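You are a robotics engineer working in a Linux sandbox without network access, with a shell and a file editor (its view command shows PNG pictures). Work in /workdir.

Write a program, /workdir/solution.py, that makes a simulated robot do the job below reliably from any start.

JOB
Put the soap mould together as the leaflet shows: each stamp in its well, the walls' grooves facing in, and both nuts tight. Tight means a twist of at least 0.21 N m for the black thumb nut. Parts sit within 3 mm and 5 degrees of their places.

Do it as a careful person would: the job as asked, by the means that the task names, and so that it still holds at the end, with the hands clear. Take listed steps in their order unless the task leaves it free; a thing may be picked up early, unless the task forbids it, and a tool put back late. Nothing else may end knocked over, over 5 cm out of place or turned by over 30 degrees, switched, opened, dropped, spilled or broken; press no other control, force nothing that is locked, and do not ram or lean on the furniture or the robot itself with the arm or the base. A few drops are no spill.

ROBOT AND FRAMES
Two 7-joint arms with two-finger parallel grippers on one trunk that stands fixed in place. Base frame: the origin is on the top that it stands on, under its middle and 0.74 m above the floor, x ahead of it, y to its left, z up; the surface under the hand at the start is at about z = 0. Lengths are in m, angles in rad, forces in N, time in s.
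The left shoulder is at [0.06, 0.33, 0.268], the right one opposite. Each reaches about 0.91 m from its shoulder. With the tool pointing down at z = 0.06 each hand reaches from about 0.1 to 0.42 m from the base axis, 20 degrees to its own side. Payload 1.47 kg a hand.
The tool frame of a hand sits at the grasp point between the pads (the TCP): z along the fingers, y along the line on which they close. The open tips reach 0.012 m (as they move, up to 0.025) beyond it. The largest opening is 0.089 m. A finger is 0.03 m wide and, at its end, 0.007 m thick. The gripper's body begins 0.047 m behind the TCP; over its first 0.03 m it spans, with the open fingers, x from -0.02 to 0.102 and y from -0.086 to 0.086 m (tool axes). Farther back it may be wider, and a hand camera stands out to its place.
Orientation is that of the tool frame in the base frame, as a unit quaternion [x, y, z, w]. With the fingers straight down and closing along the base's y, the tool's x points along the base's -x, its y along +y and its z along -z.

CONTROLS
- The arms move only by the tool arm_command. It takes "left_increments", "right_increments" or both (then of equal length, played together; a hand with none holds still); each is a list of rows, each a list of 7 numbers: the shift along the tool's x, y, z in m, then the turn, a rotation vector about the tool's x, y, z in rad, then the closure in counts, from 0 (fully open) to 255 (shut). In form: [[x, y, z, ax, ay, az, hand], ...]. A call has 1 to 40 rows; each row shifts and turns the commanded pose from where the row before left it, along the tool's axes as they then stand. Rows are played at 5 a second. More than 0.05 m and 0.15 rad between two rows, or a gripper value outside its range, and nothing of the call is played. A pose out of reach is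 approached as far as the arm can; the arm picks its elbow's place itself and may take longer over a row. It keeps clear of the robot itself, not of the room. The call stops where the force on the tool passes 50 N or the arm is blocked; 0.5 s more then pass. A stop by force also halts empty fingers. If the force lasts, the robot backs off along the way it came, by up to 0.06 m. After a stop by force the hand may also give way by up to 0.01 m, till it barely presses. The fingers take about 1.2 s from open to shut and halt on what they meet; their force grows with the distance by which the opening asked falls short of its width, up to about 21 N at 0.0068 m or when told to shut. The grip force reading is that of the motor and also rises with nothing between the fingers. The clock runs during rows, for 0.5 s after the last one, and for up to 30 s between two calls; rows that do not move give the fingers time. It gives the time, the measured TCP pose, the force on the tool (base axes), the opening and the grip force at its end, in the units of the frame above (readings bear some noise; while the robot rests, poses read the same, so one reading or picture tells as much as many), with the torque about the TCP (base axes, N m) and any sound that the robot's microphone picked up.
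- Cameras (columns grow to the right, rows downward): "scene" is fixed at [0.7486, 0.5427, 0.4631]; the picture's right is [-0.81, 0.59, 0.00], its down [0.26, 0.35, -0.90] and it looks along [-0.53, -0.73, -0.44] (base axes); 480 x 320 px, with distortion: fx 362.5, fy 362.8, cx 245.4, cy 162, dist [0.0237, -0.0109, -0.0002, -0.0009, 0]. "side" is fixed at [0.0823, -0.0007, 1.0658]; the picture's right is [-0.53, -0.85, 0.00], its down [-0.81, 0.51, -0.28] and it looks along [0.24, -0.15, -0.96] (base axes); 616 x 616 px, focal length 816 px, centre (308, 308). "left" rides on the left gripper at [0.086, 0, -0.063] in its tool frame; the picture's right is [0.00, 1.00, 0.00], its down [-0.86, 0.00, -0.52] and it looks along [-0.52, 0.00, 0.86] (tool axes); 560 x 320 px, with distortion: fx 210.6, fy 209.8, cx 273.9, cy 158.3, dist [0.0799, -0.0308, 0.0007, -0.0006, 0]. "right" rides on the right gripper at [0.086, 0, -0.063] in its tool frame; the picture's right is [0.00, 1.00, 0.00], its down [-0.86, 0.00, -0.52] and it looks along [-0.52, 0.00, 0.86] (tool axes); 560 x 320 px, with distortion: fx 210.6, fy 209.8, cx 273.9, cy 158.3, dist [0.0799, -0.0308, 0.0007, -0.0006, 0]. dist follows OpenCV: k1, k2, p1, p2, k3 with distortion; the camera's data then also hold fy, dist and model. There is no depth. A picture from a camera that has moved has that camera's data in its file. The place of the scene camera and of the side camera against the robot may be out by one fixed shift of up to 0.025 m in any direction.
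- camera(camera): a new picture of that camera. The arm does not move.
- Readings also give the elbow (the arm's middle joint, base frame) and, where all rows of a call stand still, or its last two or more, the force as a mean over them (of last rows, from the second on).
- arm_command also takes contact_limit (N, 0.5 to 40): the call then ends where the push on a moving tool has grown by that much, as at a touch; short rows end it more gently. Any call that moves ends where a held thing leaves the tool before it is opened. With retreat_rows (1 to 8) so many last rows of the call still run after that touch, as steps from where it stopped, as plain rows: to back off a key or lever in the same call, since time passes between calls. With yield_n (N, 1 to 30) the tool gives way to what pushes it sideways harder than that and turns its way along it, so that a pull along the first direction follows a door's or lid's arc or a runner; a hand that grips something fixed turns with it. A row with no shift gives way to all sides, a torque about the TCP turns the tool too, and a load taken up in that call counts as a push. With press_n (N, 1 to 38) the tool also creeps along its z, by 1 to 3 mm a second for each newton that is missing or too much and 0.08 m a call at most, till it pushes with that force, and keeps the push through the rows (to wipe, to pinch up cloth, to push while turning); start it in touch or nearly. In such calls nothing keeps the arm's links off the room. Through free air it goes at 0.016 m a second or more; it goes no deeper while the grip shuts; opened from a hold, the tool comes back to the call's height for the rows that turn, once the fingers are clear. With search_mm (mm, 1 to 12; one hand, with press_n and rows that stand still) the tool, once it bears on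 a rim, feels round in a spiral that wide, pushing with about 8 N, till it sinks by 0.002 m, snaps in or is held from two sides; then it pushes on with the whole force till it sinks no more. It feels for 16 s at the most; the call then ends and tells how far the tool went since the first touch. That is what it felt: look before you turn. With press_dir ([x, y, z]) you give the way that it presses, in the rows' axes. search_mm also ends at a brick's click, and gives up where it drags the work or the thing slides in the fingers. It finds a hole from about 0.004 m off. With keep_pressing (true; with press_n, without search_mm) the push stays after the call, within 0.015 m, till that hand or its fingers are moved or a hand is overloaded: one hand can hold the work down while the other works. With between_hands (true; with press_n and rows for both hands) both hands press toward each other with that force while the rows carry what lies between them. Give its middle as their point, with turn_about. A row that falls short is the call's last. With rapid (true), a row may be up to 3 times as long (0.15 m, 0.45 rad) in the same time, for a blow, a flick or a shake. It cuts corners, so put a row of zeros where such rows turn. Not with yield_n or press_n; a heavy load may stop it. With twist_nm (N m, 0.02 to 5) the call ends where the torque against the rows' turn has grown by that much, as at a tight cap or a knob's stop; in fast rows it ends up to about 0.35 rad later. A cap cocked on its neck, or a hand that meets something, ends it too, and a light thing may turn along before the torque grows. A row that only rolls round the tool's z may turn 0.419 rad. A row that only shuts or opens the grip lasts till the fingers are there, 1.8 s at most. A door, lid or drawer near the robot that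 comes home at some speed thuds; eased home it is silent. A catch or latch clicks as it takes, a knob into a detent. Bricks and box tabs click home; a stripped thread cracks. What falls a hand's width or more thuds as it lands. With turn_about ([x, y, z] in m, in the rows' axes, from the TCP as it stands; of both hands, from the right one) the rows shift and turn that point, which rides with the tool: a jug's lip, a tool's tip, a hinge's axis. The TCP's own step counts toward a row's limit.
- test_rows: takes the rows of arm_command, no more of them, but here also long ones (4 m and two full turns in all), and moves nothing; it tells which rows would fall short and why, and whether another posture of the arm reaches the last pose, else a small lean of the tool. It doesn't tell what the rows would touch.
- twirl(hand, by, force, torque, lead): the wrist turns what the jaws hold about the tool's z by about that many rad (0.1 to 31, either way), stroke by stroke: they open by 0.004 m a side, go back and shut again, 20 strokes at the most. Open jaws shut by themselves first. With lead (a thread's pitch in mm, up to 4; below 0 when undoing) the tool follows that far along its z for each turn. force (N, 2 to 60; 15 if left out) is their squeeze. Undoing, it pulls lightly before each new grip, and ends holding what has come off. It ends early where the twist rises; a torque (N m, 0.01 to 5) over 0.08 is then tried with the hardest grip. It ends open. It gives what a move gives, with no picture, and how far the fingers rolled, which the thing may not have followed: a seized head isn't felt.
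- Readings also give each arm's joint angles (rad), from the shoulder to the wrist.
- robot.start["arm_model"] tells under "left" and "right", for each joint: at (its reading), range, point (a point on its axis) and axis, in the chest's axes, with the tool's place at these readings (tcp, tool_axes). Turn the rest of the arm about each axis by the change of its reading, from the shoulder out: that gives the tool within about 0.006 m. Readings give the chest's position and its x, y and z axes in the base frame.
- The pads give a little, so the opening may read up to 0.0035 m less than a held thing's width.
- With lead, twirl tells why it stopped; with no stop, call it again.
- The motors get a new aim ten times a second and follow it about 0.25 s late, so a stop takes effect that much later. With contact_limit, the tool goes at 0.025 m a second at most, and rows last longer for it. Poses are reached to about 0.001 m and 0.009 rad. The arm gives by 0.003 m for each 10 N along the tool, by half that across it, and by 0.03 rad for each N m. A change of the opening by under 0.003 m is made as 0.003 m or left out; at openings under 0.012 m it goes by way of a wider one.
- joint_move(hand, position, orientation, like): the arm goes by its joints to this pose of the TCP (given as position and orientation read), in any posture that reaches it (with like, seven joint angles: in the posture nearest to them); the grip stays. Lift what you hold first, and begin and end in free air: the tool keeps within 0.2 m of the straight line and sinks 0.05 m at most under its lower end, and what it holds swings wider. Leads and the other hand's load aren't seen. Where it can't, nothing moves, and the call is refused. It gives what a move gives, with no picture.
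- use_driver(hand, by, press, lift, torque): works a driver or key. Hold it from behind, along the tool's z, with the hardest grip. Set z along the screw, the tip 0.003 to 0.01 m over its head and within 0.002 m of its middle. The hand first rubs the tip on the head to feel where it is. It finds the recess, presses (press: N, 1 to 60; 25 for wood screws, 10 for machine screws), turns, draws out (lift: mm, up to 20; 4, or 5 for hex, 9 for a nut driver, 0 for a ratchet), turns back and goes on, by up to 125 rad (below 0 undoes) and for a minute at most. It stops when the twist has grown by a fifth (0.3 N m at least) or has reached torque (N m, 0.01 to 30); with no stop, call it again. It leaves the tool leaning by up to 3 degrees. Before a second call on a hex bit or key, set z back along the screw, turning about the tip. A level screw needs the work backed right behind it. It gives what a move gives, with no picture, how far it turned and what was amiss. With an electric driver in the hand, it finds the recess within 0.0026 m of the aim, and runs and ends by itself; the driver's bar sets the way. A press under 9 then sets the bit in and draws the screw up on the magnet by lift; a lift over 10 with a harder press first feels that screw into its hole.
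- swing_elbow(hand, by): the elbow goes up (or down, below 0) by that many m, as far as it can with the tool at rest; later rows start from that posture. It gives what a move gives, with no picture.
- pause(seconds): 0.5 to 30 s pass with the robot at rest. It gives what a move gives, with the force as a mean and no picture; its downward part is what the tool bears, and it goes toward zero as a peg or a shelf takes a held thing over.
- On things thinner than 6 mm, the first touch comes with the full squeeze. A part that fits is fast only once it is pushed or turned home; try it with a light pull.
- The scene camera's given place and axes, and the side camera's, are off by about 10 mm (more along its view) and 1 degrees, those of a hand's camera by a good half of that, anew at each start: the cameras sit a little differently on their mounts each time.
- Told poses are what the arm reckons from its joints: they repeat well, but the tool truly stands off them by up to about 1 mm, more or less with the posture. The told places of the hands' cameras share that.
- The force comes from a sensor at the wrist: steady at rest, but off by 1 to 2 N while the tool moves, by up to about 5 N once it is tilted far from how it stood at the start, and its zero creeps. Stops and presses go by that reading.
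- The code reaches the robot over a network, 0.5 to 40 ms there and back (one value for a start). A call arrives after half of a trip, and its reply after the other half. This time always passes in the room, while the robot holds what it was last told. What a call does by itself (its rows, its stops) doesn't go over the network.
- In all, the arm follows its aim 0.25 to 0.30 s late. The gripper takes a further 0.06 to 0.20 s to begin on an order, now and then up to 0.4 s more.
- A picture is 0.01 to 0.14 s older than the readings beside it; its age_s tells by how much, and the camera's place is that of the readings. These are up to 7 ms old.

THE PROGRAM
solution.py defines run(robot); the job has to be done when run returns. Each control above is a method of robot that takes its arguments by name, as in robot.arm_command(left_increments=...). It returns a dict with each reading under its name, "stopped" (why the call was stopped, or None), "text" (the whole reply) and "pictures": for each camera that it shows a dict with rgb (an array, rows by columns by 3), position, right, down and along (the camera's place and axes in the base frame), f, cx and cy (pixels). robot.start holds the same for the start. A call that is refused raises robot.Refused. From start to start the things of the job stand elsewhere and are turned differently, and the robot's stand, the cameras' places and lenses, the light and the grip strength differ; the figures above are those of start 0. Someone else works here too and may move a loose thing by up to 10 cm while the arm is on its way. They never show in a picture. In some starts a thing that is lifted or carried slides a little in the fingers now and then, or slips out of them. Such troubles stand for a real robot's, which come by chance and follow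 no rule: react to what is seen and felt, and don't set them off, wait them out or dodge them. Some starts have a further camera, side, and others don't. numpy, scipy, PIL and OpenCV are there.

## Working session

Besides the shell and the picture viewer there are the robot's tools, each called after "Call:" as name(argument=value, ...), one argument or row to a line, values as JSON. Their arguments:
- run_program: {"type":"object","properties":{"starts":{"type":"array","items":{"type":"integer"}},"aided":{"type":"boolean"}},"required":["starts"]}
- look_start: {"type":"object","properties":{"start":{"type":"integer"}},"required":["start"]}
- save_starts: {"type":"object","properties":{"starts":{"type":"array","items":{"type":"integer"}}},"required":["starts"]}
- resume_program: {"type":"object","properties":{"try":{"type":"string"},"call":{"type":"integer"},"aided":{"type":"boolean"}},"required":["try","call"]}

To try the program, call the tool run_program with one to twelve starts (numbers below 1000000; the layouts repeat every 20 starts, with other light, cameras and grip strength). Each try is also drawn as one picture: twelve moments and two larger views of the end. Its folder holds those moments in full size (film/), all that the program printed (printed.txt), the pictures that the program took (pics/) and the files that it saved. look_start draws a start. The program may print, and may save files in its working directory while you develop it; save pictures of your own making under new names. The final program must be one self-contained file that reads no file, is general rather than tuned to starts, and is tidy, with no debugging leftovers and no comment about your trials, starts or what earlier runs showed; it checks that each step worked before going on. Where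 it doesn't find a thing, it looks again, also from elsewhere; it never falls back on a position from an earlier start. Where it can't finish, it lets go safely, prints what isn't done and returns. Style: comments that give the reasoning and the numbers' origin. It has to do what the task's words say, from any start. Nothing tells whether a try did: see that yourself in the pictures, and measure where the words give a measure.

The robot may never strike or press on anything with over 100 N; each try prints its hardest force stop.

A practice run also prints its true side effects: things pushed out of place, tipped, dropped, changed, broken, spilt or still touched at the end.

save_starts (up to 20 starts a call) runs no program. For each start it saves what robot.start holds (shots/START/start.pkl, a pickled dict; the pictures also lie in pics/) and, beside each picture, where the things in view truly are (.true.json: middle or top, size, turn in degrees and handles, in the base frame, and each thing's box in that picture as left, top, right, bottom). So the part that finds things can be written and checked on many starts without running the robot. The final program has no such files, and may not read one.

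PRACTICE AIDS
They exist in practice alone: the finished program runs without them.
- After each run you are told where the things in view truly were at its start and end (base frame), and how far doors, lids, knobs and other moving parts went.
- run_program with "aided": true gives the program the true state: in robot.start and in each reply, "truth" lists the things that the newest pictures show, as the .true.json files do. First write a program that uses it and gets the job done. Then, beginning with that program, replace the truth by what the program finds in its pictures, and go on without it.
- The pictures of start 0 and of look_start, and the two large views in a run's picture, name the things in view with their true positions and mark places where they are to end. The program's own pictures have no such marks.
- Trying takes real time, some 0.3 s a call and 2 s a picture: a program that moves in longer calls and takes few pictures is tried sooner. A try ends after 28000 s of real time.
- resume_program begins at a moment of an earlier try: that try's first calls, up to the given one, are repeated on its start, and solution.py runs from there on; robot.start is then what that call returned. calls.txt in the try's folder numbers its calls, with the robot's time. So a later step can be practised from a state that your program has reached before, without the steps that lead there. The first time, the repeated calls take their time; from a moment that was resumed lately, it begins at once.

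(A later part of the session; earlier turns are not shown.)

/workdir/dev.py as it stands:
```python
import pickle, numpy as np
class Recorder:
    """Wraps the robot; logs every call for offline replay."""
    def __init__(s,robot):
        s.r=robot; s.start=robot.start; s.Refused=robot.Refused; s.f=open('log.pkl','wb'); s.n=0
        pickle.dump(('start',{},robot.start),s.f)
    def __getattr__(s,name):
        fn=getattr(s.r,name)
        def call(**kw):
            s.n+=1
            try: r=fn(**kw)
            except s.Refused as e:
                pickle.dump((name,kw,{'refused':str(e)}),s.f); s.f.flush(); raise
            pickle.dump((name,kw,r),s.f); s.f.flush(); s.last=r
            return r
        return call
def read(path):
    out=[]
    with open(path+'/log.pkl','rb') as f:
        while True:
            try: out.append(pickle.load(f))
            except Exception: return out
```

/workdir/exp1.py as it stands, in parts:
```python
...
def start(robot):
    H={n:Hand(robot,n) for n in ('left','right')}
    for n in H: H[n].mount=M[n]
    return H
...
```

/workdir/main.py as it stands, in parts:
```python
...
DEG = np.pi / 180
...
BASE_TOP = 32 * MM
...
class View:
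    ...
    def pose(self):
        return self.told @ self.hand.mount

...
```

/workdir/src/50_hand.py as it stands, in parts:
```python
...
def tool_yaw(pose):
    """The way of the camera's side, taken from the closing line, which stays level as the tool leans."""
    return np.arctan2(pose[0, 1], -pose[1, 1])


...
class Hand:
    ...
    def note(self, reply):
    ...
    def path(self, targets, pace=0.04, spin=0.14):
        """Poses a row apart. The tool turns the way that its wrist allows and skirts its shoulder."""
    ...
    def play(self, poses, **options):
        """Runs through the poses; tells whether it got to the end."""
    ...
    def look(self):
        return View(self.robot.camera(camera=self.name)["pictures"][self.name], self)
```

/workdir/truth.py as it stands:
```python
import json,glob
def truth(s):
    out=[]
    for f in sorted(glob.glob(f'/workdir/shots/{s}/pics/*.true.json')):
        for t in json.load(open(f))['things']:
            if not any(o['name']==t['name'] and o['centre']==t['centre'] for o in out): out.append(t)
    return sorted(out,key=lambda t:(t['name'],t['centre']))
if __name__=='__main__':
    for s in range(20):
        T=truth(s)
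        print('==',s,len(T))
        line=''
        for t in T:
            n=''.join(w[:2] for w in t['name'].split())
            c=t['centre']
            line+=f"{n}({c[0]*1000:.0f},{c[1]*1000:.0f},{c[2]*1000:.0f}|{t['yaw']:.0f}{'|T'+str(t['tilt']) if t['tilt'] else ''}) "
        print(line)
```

Call:
run_program(
  starts=[0],
)

```text
start 0: the program ran to its end; ended at 323 s after 202 calls; force stops 0; side effects: sm nut0 is still touched; picture: runs/013_start0/film.png
truly, at the start (base frame, m): soap mould base middle [0.367, -0.155, 0.047], turned -88.0 degrees; long wall middle [0.239, 0.149, 0.028], turned 90.0 degrees; short wall middle [0.395, 0.213, 0.028], turned 90.0 degrees; cross divider middle [0.447, 0.215, 0.028], turned -90.0 degrees; long wall middle [0.291, 0.149, 0.028], turned 90.0 degrees; short wall middle [0.395, 0.085, 0.028], turned 90.0 degrees; cross divider middle [0.447, 0.081, 0.028], turned -90.0 degrees; long divider middle [0.343, 0.149, 0.028], turned -90.0 degrees; lavender stamp middle [0.222, -0.318, 0.007], turned -157.0 degrees; lavender stamp middle [0.233, -0.383, 0.015], turned -149.0 degrees; pine stamp middle [0.398, -0.376, 0.015], turned 177.0 degrees; pine stamp middle [0.399, -0.434, 0.015], turned -176.0 degrees; honey stamp middle [0.451, -0.366, 0.015], turned -90.0 degrees; honey stamp middle [0.451, -0.436, 0.015], turned -90.0 degrees; clamp bar middle [0.37, -0.499, 0.022], turned -4.0 degrees; black thumb nut middle [0.335, -0.578, 0.009], turned 124.0 degrees
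truly, at the end (base frame, m): soap mould base middle [0.367, -0.155, 0.047], turned -88.0 degrees; long wall middle [0.31, -0.158, 0.053], turned -88.0 degrees; short wall middle [0.364, -0.059, 0.053], turned -178.0 degrees; cross divider middle [0.367, -0.125, 0.053], turned 2.0 degrees; long wall middle [0.425, -0.154, 0.053], turned 92.0 degrees; short wall middle [0.371, -0.252, 0.053], turned 2.0 degrees; cross divider middle [0.369, -0.187, 0.053], turned 2.0 degrees; long divider middle [0.368, -0.156, 0.053], turned -88.0 degrees; lavender stamp middle [0.222, -0.318, 0.007], turned -157.0 degrees; lavender stamp middle [0.233, -0.383, 0.015], turned -149.0 degrees; pine stamp middle [0.398, -0.376, 0.015], turned 176.0 degrees; pine stamp middle [0.399, -0.434, 0.015], turned -176.0 degrees; honey stamp middle [0.451, -0.366, 0.015], turned -90.0 degrees; honey stamp middle [0.451, -0.436, 0.015], turned -90.0 degrees; clamp bar middle [0.368, -0.155, 0.079], turned -88.0 degrees; black thumb nut middle [0.372, -0.287, 0.101], turned 127.0 degrees
.76 64
   down  F [ 0.16  0.12 -0.14] T [-0.04  0.02  0.01] o 0.0218 off [ 0.28 -0.12 -0.1 ]   
   shut  F [ 0.09  0.1  -0.09] T [-0.01  0.03  0.01] o 0.0039 off [ 0.28 -0.12 -0.1 ]   
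   in hand [-0.27 -0.05  0.01  0.03 -0.13  0.01] 0.82 40 base [ 0.24 -0.13  0.25  0.03  0.01  0.07] 0.61 490
   hover  F [ 0.11 -0.04 -0.42] T [-0.02  0.02  0.01] o 0.0039 off [-0.15 -0.05 -0.96] err [ 0.07  0.04 44.18 -0.12 -0.46  0.09] 
   feed  F [-0.05  0.03 -0.33] T [-0.01  0.02  0.01] o 0.0039 off [-0.37  0.54 -0.76] err [-0.15 -0.55 36.98 -0.12 -0.46  0.09] 
   feed  F [ 0.07  0.05 -0.35] T [-0.04  0.02  0.01] o 0.0039 off [ 0.14  0.46 -0.46] err [ 0.35 -0.47  3.68 -0.12 -0.46  0.09] 
   feed STOP F [0.2 0.4 0.2] T [-0.03  0.08  0.01] o 0.0039 off [0.52 0.87 0.04] err [ 0.68 -0.89  1.42 -0.12 -0.34  0.09] 
   free  F [-0.08  0.05 -0.16] T [-0.01  0.    0.01] o 0.014 off [0.52 0.77 0.54]   
clamp bar truth [ 370. -499.   22.    0.    0.   -4.] fit [ 370.57 -498.97   21.68    0.     -0.03   -3.81] 0.83 144
   down  F [0.4  0.35 0.19] T [-0.05  0.06  0.  ] o 0.0324 off [-0.32 -0.75  0.48]   
   shut  F [0.45 0.44 0.28] T [-0.02  0.19 -0.02] o 0.014 off [-0.32 -0.75  0.48]   
   in hand [-0.    0.15  0.01 -0.01 -0.7   0.02] 0.79 45 base [-0.04 -0.46  0.22 -0.17 -0.02  0.17] 0.42 256
   hover  F [ 0.32  0.29 -1.23] T [-0.04  0.05  0.02] o 0.014 off [-0.2  -0.32 -0.1 ] err [-0.26  0.32 23.6   0.    0.16 -0.09] 
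   feed STOP F [ 0.3  0.4 -1.3] T [-0.08  0.05  0.01] o 0.014 off [ 0.11 -0.71 -0.  ] err [ 0.06  0.71 18.2   0.    0.16 -0.09] 
   wiggle  F [ 0.14  0.2  -1.11] T [-0.04  0.02  0.02] o 0.014 off [ 0.2 -0.4  0.6] err [ 0.15  0.4  15.8   0.    0.16  0.07] 
   feed  F [ 0.25  0.13 -1.14] T [-0.01  0.01  0.01] o 0.014 off [ 0.09 -0.11 -0.1 ] err [0.03 0.11 3.1  0.   0.16 0.07] 
   feed STOP F [0.2 0.1 0. ] T [-0.15  0.02  0.02] o 0.014 off [-0.09 -0.61 -0.  ] err [-0.04  0.61  0.5  -0.   -0.16  0.07] 
   free  F [0.03 0.3  0.31] T [-0.08  0.03  0.01] o 0.0222 off [-0.4  -0.33 -0.1 ]   
black thumb nut truth [ 335. -578.    9.    0.    0.  124.] fit [ 335.1  -578.21    8.21   -0.04   -0.01  124.  ] 0.52 92
   down  F [0.23 0.24 0.01] T [-0.07  0.01  0.01] o 0.0484 off [-0.1  -0.71  0.81]   
   shut  F [0.2  0.3  0.06] T [-0.05  0.02  0.01] o 0.03 off [-0.   -0.71  0.71]   
[ 0.57  0.1   0.3  -0.11 -0.11  0.2 ] stopped in row 11 (right hand): the force on the tool changed by as much as was asked; the commanded pose now lies on the row's line, as far along as the tool got
```

```bash
cd /workdir && head -72 runs/013_start0/printed.txt | grep -v 'down \|shut ' | sed 's/  */ /g' | cut -c1-170
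```

```text
long wall truth [239. 149. 28. 0. 0. 90.] fit [239.16 148.72 27.52 0.08 -0.07 89.95] 0.89 105
 in hand [ 0.28 0.05 0.27 -0.01 -0.35 0.05] 0.7 71 base [-0.17 0.13 -0.07 0.14 0.08 0.05] 0.8 275
 hover F [ 0.12 0.04 -0.61] T [-0.04 -0.01 0.01] o 0.0101 off [-0.35 -0.57 0.1 ] err [-0.27 0.72 40.9 0.32 -0.17 0.23] 
 feed STOP F [-0.4 -0.1 -0.4] T [-0.02 0.04 -0.03] o 0.0101 off [ 0.14 -0.15 0. ] err [ 0.18 0.26 36.2 0.24 -0.09 0.07] 
 wiggle F [-0.7 0.11 -0.29] T [-0.04 0.06 -0.02] o 0.0101 off [-0.36 -0.17 -0.3 ] err [-0.32 0.28 34.7 0.24 -0.09 0.07] 
 feed F [-0.34 0.01 -0.3 ] T [-0.06 0.03 -0.02] o 0.0101 off [-0.36 -0.17 -0.6 ] err [-0.32 0.28 34.6 0.24 -0.09 0.07] 
 feed F [-0.18 0.1 -0.42] T [0. 0.01 0. ] o 0.0101 off [-0.56 -0.28 -0.1 ] err [-0.52 0.39 3.1 0.24 -0.09 0.23] 
 feed STOP F [ 0.3 -0.2 0. ] T [0.03 0.04 0.01] o 0.0101 off [-0.07 -0.06 0. ] err [-0.06 0.21 0.5 0.32 -0.01 0.23] 
 free F [-0.01 0.3 -0.04] T [-0.03 0.04 0.01] o 0.0191 off [ 0.15 -0.35 -0.3 ] 
long wall truth [291. 149. 28. 0. 0. 90.] fit [291.18 148.9 27.45 -0.01 0.01 89.95] 0.92 105
 in hand [-0.26 -0.08 -0.14 0.01 -0.01 0.09] 0.84 71 base [ 0.53 -0.11 0.21 -0.08 0.06 0.06] 0.57 263
 hover F [ 0.03 0.18 -0.59] T [-0.02 0.01 0.01] o 0.0101 off [-0.4 -0.85 -0.3 ] err [ 0.44 -0.89 41.3 -0.08 -0.08 0.07] 
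 feed STOP F [-0.4 0.2 -0.7] T [-0.01 0.01 -0.01] o 0.0101 off [-0.31 -0.55 0. ] err [ 0.35 -0.59 36.4 -0.08 -0.08 0.07] 
 wiggle F [-0.55 0.23 -0.32] T [-0.03 0.07 0.01] o 0.0101 off [ 0.08 -0.43 0. ] err [-0.09 -0.51 34.6 -0.16 0. 0.07] 
 feed F [-0.2 0.14 -0.36] T [-0.06 0.08 -0.01] o 0.0101 off [ 0.08 -0.43 -0.5 ] err [-0.09 -0.51 34.5 -0.16 0. 0.07] 
 feed F [ 0.08 0.11 -0.46] T [0.02 0.02 0.02] o 0.0101 off [-0.02 -0.43 0. ] err [ 0.05 -0.47 3. -0.08 -0.08 0.07] 
 feed STOP F [0. 0.5 0.6] T [-0.11 0.03 -0.01] o 0.0101 off [ 0.38 -0.42 0. ] err [-0.42 -0.46 0.7 -0.08 0.08 0.07] 
 free F [-0.05 0.03 0.02] T [0.02 0.03 0.01] o 0.0191 off [-0.1 -0.74 0.2 ] 
short wall truth [395. 85. 28. 0. 0. 90.] fit [395.36 84.06 27.02 0.06 -0.06 90.14] 0.89 83
 in hand [ 0.04 -0.13 -0.9 0.07 -0.27 -0.03] 0.82 66 base [ 0.45 -0.56 0.17 -0.08 0.19 -0.02] 0.63 355
 hover F [ 0. 0.02 -0.25] T [ 0.03 -0.02 0.01] o 0.0101 off [-0.02 0.08 -0. ] err [-0.02 -0.08 41. -0. -0. 0.09] 
 feed STOP F [-0.4 -0.1 0.4] T [0.04 0.03 0.02] o 0.0101 off [-0.02 0.08 -0. ] err [-0.08 -0.07 36.5 0. 0.11 0.09] 
 wiggle F [-3.05 0.28 0.22] T [-0.01 0.1 0.01] o 0.0101 off [-0.24 0.37 -0.8 ] err [-0.4 -0.31 35.5 0.12 0.34 0.09] 
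 feed F [-1.7 0.05 0.49] T [-0.01 0.01 -0.01] o 0.0101 off [-0.24 0.47 -0.6 ] err [-0.29 -0.47 34.6 0. 0.11 0.09] 
 feed STOP F [-1.1 0. -0.7] T [0. 0.09 0.01] o 0.0101 off [-0.31 -0.24 -0.01] err [-0.42 0.24 32.1 0. 0.23 0.09] 
 wiggle F [-1.73 -0.21 -0.2 ] T [-0.09 0.09 -0.02] o 0.0101 off [-0.22 -0.13 0.69] err [-0.32 0.13 29.6 0. 0.23 0.09] 
 feed STOP F [-1.4 0.6 -0.7] T [-0.03 0.07 0.02] o 0.0101 off [-0.24 0.47 -0.08] err [-0.35 -0.41 26.4 0.12 0.23 0.21] 
 wiggle F [-1.48 -0.34 -0.29] T [-0.04 0.04 -0.01] o 0.0101 off [-0.12 -0.03 0.02] err [-0.23 0.03 24.5 0. 0.23 0.09] 
 feed STOP F [-1.2 0.2 -0.7] T [0.03 0.07 0.02] o 0.0101 off [-0.03 0.27 -0.09] err [-0.14 -0.22 21.5 0.12 0.23 0.21] 
 wiggle F [-1.52 -0.38 -0.82] T [-0.03 0.04 -0.02] o 0.0101 off [-0.02 -0.02 -0.59] err [-0.13 0.03 20.2 0. 0.23 0.09] 
 feed STOP F [-1.4 0.3 -0.2] T [0.05 0.03 0.03] o 0.0101 off [-0.14 0.37 -0.09] err [-0.19 -0.32 19.7 0.12 0.11 0.21] 
 free F [-0.14 0.2 -0.03] T [ 0.02 -0.01 0. ] o 0.0183 off [ 0.46 0.49 -0.19] 
short wall truth [395. 213. 28. 0. 0. 90.] fit [395.31 212.99 27.18 -0.06 0.06 90.03] 0.92 83
 in hand [ 0.23 -0.1 -0.69 -0.04 0.31 0.03] 0.77 64 base [ 0.13 -0.35 -0.12 -0.14 -0.03 0.11] 0.64 349
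 hover F [ 0.14 -0.06 -0.5 ] T [0. 0.01 0.01] o 0.0101 off [ 0.15 0.15 -0.2 ] err [-0.21 0.2 41.2 0.12 0.11 0.09] 
 feed STOP F [-0.6 -0.5 -0.3] T [0.02 0.04 0. ] o 0.0101 off [-0.05 0.14 -0. ] err [ 0.05 0.2 36. 0.11 -0. 0.09] 
 wiggle F [-1.99 -0.83 0.03] T [-0.02 0.09 -0.02] o 0.0101 off [ 0.34 0.36 -0.3 ] err [-0.29 0.41 34.5 0.11 -0.12 -0.02] 
 feed F [-2.37 -0.85 0.13] T [-0.04 0.14 -0.02] o 0.0101 off [ 0.34 0.36 -0.5 ] err [-0.29 0.41 34.5 0.11 -0.12 0.09] 
 feed F [-0.15 0.06 -0.29] T [0.04 0.02 0.02] o 0.0101 off [-0.06 0.34 -0.7 ] err [0. 0.4 3.7 0.12 0.11 0.09] 
 feed STOP F [ 0. -0.3 0.4] T [0.04 0.07 0.01] o 0.0101 off [-0.15 0.24 -0. ] err [ 0.15 0.29 0.9 0.11 -0. 0.09] 
 free F [-0.05 -0.02 -0.03] T [0.01 0.02 0.01] o 0.0183 off [-0.34 0.03 0.3 ] 
long divider truth [343. 149. 28. 0. 0. -90.] fit [343.23 149.08 27.09 -0.04 -0.04 -90.12] 0.8 90
 in hand [-0.55 -0.18 -1.4 0.03 0.66 -0.1 ] 0.75 40 base [ 0.61 0.62 0.6 0.3 0.1 -0.21] 0.52 302
 hover F [ 0.02 0.05 -0.4 ] T [-0.03 0.05 0.02] o 0.0039 off [-0.34 -0.2 -1.1 ] err [-0.3 0.31 44.1 0.24 -0.09 0.23] 
 feed F [ 0.05 -0.05 -0.15] T [0.03 0.03 0.02] o 0.0039 off [-0.04 -0.38 -0.9 ] err [ 0. 0.5 36.9 0.24 -0.09 0.23] 
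 feed F [ 0.05 0.05 -0.31] T [0.01 0.03 0.02] o 0.0039 off [-0.05 -0.08 -0.5 ] err [-0.01 0.2 3.5 0.24 -0.09 0.23] 
 feed STOP F [-0.1 0.2 0.2] T [-0.04 0.01 0.01] o 0.0039 off [ 0.27 -0.57 -0. ] err [ 0.39 0.68 0.7 0.24 -0.25 0.23] 
 free F [-0.09 -0.04 -0.1 ] T [0.01 0.06 0.01] o 0.014 off [-0.43 -0.5 1.1 ] 
cross divider truth [447. 81. 28. 0. 0. -90.] fit [447.25 82.2 27.8 -0.02 -0.03 -90.04] 0.73 64
 in hand [ 0.11 -0.06 -0. 0.03 -0.07 -0.02] 0.84 40 base [ 0.07 -0.12 0.18 -0.12 0.06 0.06] 0.64 492
 hover F [ 0. -0.14 -0.16] T [-0.02 0.02 0.02] o 0.0039 off [0.71 0.52 1.06] err [ 0.87 -0.58 42.1 -0.12 -0.34 -0.02] 
 feed STOP F [-0.1 0.3 0. ] T [-0.01 0.01 0.01] o 0.0039 off [ 0.91 0.52 -0.04] err [ 1.01 -0.59 39.04 -0.12 -0.23 -0.02] 
 wiggle F [-2.15 -0.44 -0.17] T [-0.07 0.1 -0.03] o 0.0039 off [0.11 0.59 0.16] err [ 0.16 -0.76 36.99 -0.23 -0.11 -0.14] 
 feed F [-2.5 -0.56 0.01] T [-0.05 0.08 -0.03] o 0.0039 off [ 0.11 0.49 -0.94] err [ 0.16 -0.66 36.99 -0.23 -0.11 -0.14] 
 feed STOP F [-1.5 -0.1 -0.7] T [0. 0.13 0.01] o 0.0039 off [ 0.43 0.11 -0.06] err [ 0.48 -0.17 30.69 -0.12 -0.11 -0.02] 
 wiggle F [-2.19 -0.33 -0.05] T [-0.04 0.04 -0.03] o 0.0039 off [ 0.42 0.3 -0.36] err [ 0.47 -0.48 29.19 -0.23 -0.11 -0.14] 
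 feed STOP F [-1.5 0. -0.6] T [-0.02 0.08 0.01] o 0.0039 off [0.2 0.8 0.03] err [ 0.25 -0.86 18.49 -0.12 -0.11 -0.02] 
 wiggle F [-1.55 -0.29 -0.44] T [-0.05 0.1 -0.03] o 0.0039 off [0.41 0.6 0.53] err [ 0.46 -0.78 16.19 -0.23 -0.11 -0.14] 
 feed STOP F [-1.1 0.5 -0.7] T [-0.04 0.1 0.03] o 0.0039 off [ 0.4 0.7 -0.05] err [ 0.45 -0.77 14.49 -0.12 -0.11 -0.02] 
 wiggle F [-1.77 -0.23 -0.73] T [-0.04 0.12 -0.01] o 0.0039 off [ 0.42 0.3 -0.25] err [ 0.47 -0.42 12.89 -0.12 -0.11 -0.14] 
```

```bash
cd /workdir
cat > solution.py <<'E'
import sys
sys.path.insert(0,'/workdir')
from exp1 import *
def show(h,tag):
    r=h.reply; print(tag,h.pose[:3,3]*1000,round(tool_yaw(h.pose)/DEG),{k:v for k,v in r.items() if not k.startswith(('left','chest','right_pos','right_ori','right_elb')) and k not in('text','pictures','arm_model')})
def run(robot):
    robot=Recorder(robot)
    H=start(robot); l,r=H['left'],H['right']
    r.closure=255
    r.look()
    r.play([r.aim]*3,press_n=6); show(r,'press')
    for by in (3,10,31,31):
        r.note(robot.twirl(hand='right',by=by,lead=1.25,torque=0.3)); show(r,'twirl'); r.look()
        if r.reply['stopped']: break
E
```

```text
(no output)
```

Call:
resume_program(
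  try="013_start0",
  call=202,
)

```text
start 0: the program ran to its end; ended at 483 s after 10 calls; force stops 0; side effects: none; picture: runs/014_start0/film.png
truly, at the start (base frame, m): soap mould base middle [0.367, -0.155, 0.047], turned -88.0 degrees; long wall middle [0.239, 0.149, 0.028], turned 90.0 degrees; short wall middle [0.395, 0.213, 0.028], turned 90.0 degrees; cross divider middle [0.447, 0.215, 0.028], turned -90.0 degrees; long wall middle [0.291, 0.149, 0.028], turned 90.0 degrees; short wall middle [0.395, 0.085, 0.028], turned 90.0 degrees; cross divider middle [0.447, 0.081, 0.028], turned -90.0 degrees; long divider middle [0.343, 0.149, 0.028], turned -90.0 degrees; lavender stamp middle [0.222, -0.318, 0.007], turned -157.0 degrees; lavender stamp middle [0.233, -0.383, 0.015], turned -149.0 degrees; pine stamp middle [0.398, -0.376, 0.015], turned 177.0 degrees; pine stamp middle [0.399, -0.434, 0.015], turned -176.0 degrees; honey stamp middle [0.451, -0.366, 0.015], turned -90.0 degrees; honey stamp middle [0.451, -0.436, 0.015], turned -90.0 degrees; clamp bar middle [0.37, -0.499, 0.022], turned -4.0 degrees; black thumb nut middle [0.335, -0.578, 0.009], turned 124.0 degrees
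truly, at the end (base frame, m): soap mould base middle [0.367, -0.155, 0.047], turned -88.0 degrees; long wall middle [0.31, -0.158, 0.053], turned -88.0 degrees; short wall middle [0.364, -0.059, 0.053], turned -178.0 degrees; cross divider middle [0.367, -0.125, 0.053], turned 2.0 degrees; long wall middle [0.425, -0.154, 0.053], turned 92.0 degrees; short wall middle [0.371, -0.252, 0.053], turned 2.0 degrees; cross divider middle [0.37, -0.187, 0.053], turned 2.0 degrees; long divider middle [0.368, -0.156, 0.053], turned -88.0 degrees; lavender stamp middle [0.222, -0.318, 0.007], turned -157.0 degrees; lavender stamp middle [0.233, -0.383, 0.015], turned -149.0 degrees; pine stamp middle [0.398, -0.376, 0.015], turned 176.0 degrees; pine stamp middle [0.399, -0.434, 0.015], turned -176.0 degrees; honey stamp middle [0.451, -0.366, 0.015], turned -90.0 degrees; honey stamp middle [0.451, -0.436, 0.015], turned -90.0 degrees; clamp bar middle [0.368, -0.155, 0.079], turned -88.0 degrees; black thumb nut middle [0.372, -0.287, 0.093], turned 141.0 degrees
press [ 373.2 -287.1  120.3] 0 {'stopped': None, 't': 324.7, 'right_ft_force': [-4.7, -2.4, 8.7], 'right_mean force': [-3.84, -1.88, 6.98], 'right_wrist_torque': [-0.1, 0.17, 0.02], 'right_opening': 0.0296, 'right_finger_force': 21.0, 'right_joint angles': [0.019, -0.354, 0.124, 2.73, 0.059, 0.77, 0.093], "right joints allow a turn about the tool's z of": [3.665, -4.014]}
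twirl [ 372.1 -286.5  117.1] -172 {'stopped': None, 't': 332.9, 'right_ft_force': [0.1, 0.4, 0.0], 'right_mean force': [-0.45, -0.14, 0.89], 'right_wrist_torque': [-0.06, 0.01, 0.01], 'right_opening': 0.0445, 'right_finger_force': 0.0, 'right_joint angles': [-0.466, -0.424, 0.628, 2.73, 0.353, 0.794, 2.859], 'fingers rolled': 3.002, 'strokes': 2}
twirl [ 372.6 -287.5  116. ] -25 {'stopped': None, 't': 381.7, 'right_ft_force': [0.2, 0.4, 0.0], 'right_mean force': [0.17, 0.26, 0.08], 'right_wrist_torque': [-0.07, 0.02, 0.01], 'right_opening': 0.0445, 'right_finger_force': 0.1, 'right_joint angles': [-0.166, -0.36, 0.314, 2.737, 0.166, 0.757, 0.442], 'fingers rolled': 10.001, 'strokes': 5}
twirl [ 372.3 -287.5  111.9] 165 {'stopped': None, 't': 446.4, 'right_ft_force': [0.6, 0.2, 0.1], 'right_mean force': [0.45, 0.27, 0.15], 'right_wrist_torque': [-0.04, 0.07, 0.02], 'right_opening': 0.0441, 'right_finger_force': 0.1, 'right_joint angles': [-0.803, -0.567, 0.974, 2.717, 0.634, 0.867, 3.06], 'fingers rolled': 18.675, 'strokes': 7}
twirl [ 372.5 -286.6  110.3] -115 {'stopped': 'the twist at the wrist rose to the torque asked for', 't': 483.0, 'right_ft_force': [0.6, 0.3, 0.0], 'right_mean force': [0.49, 0.14, 0.02], 'right_wrist_torque': [-0.07, 0.09, 0.01], 'right_opening': 0.0441, 'right_finger_force': 0.0, 'right_joint angles': [-0.457, -0.4, 0.623, 2.74, 0.344, 0.759, 1.883], 'fingers rolled': 5.393, 'strokes': 4}
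```

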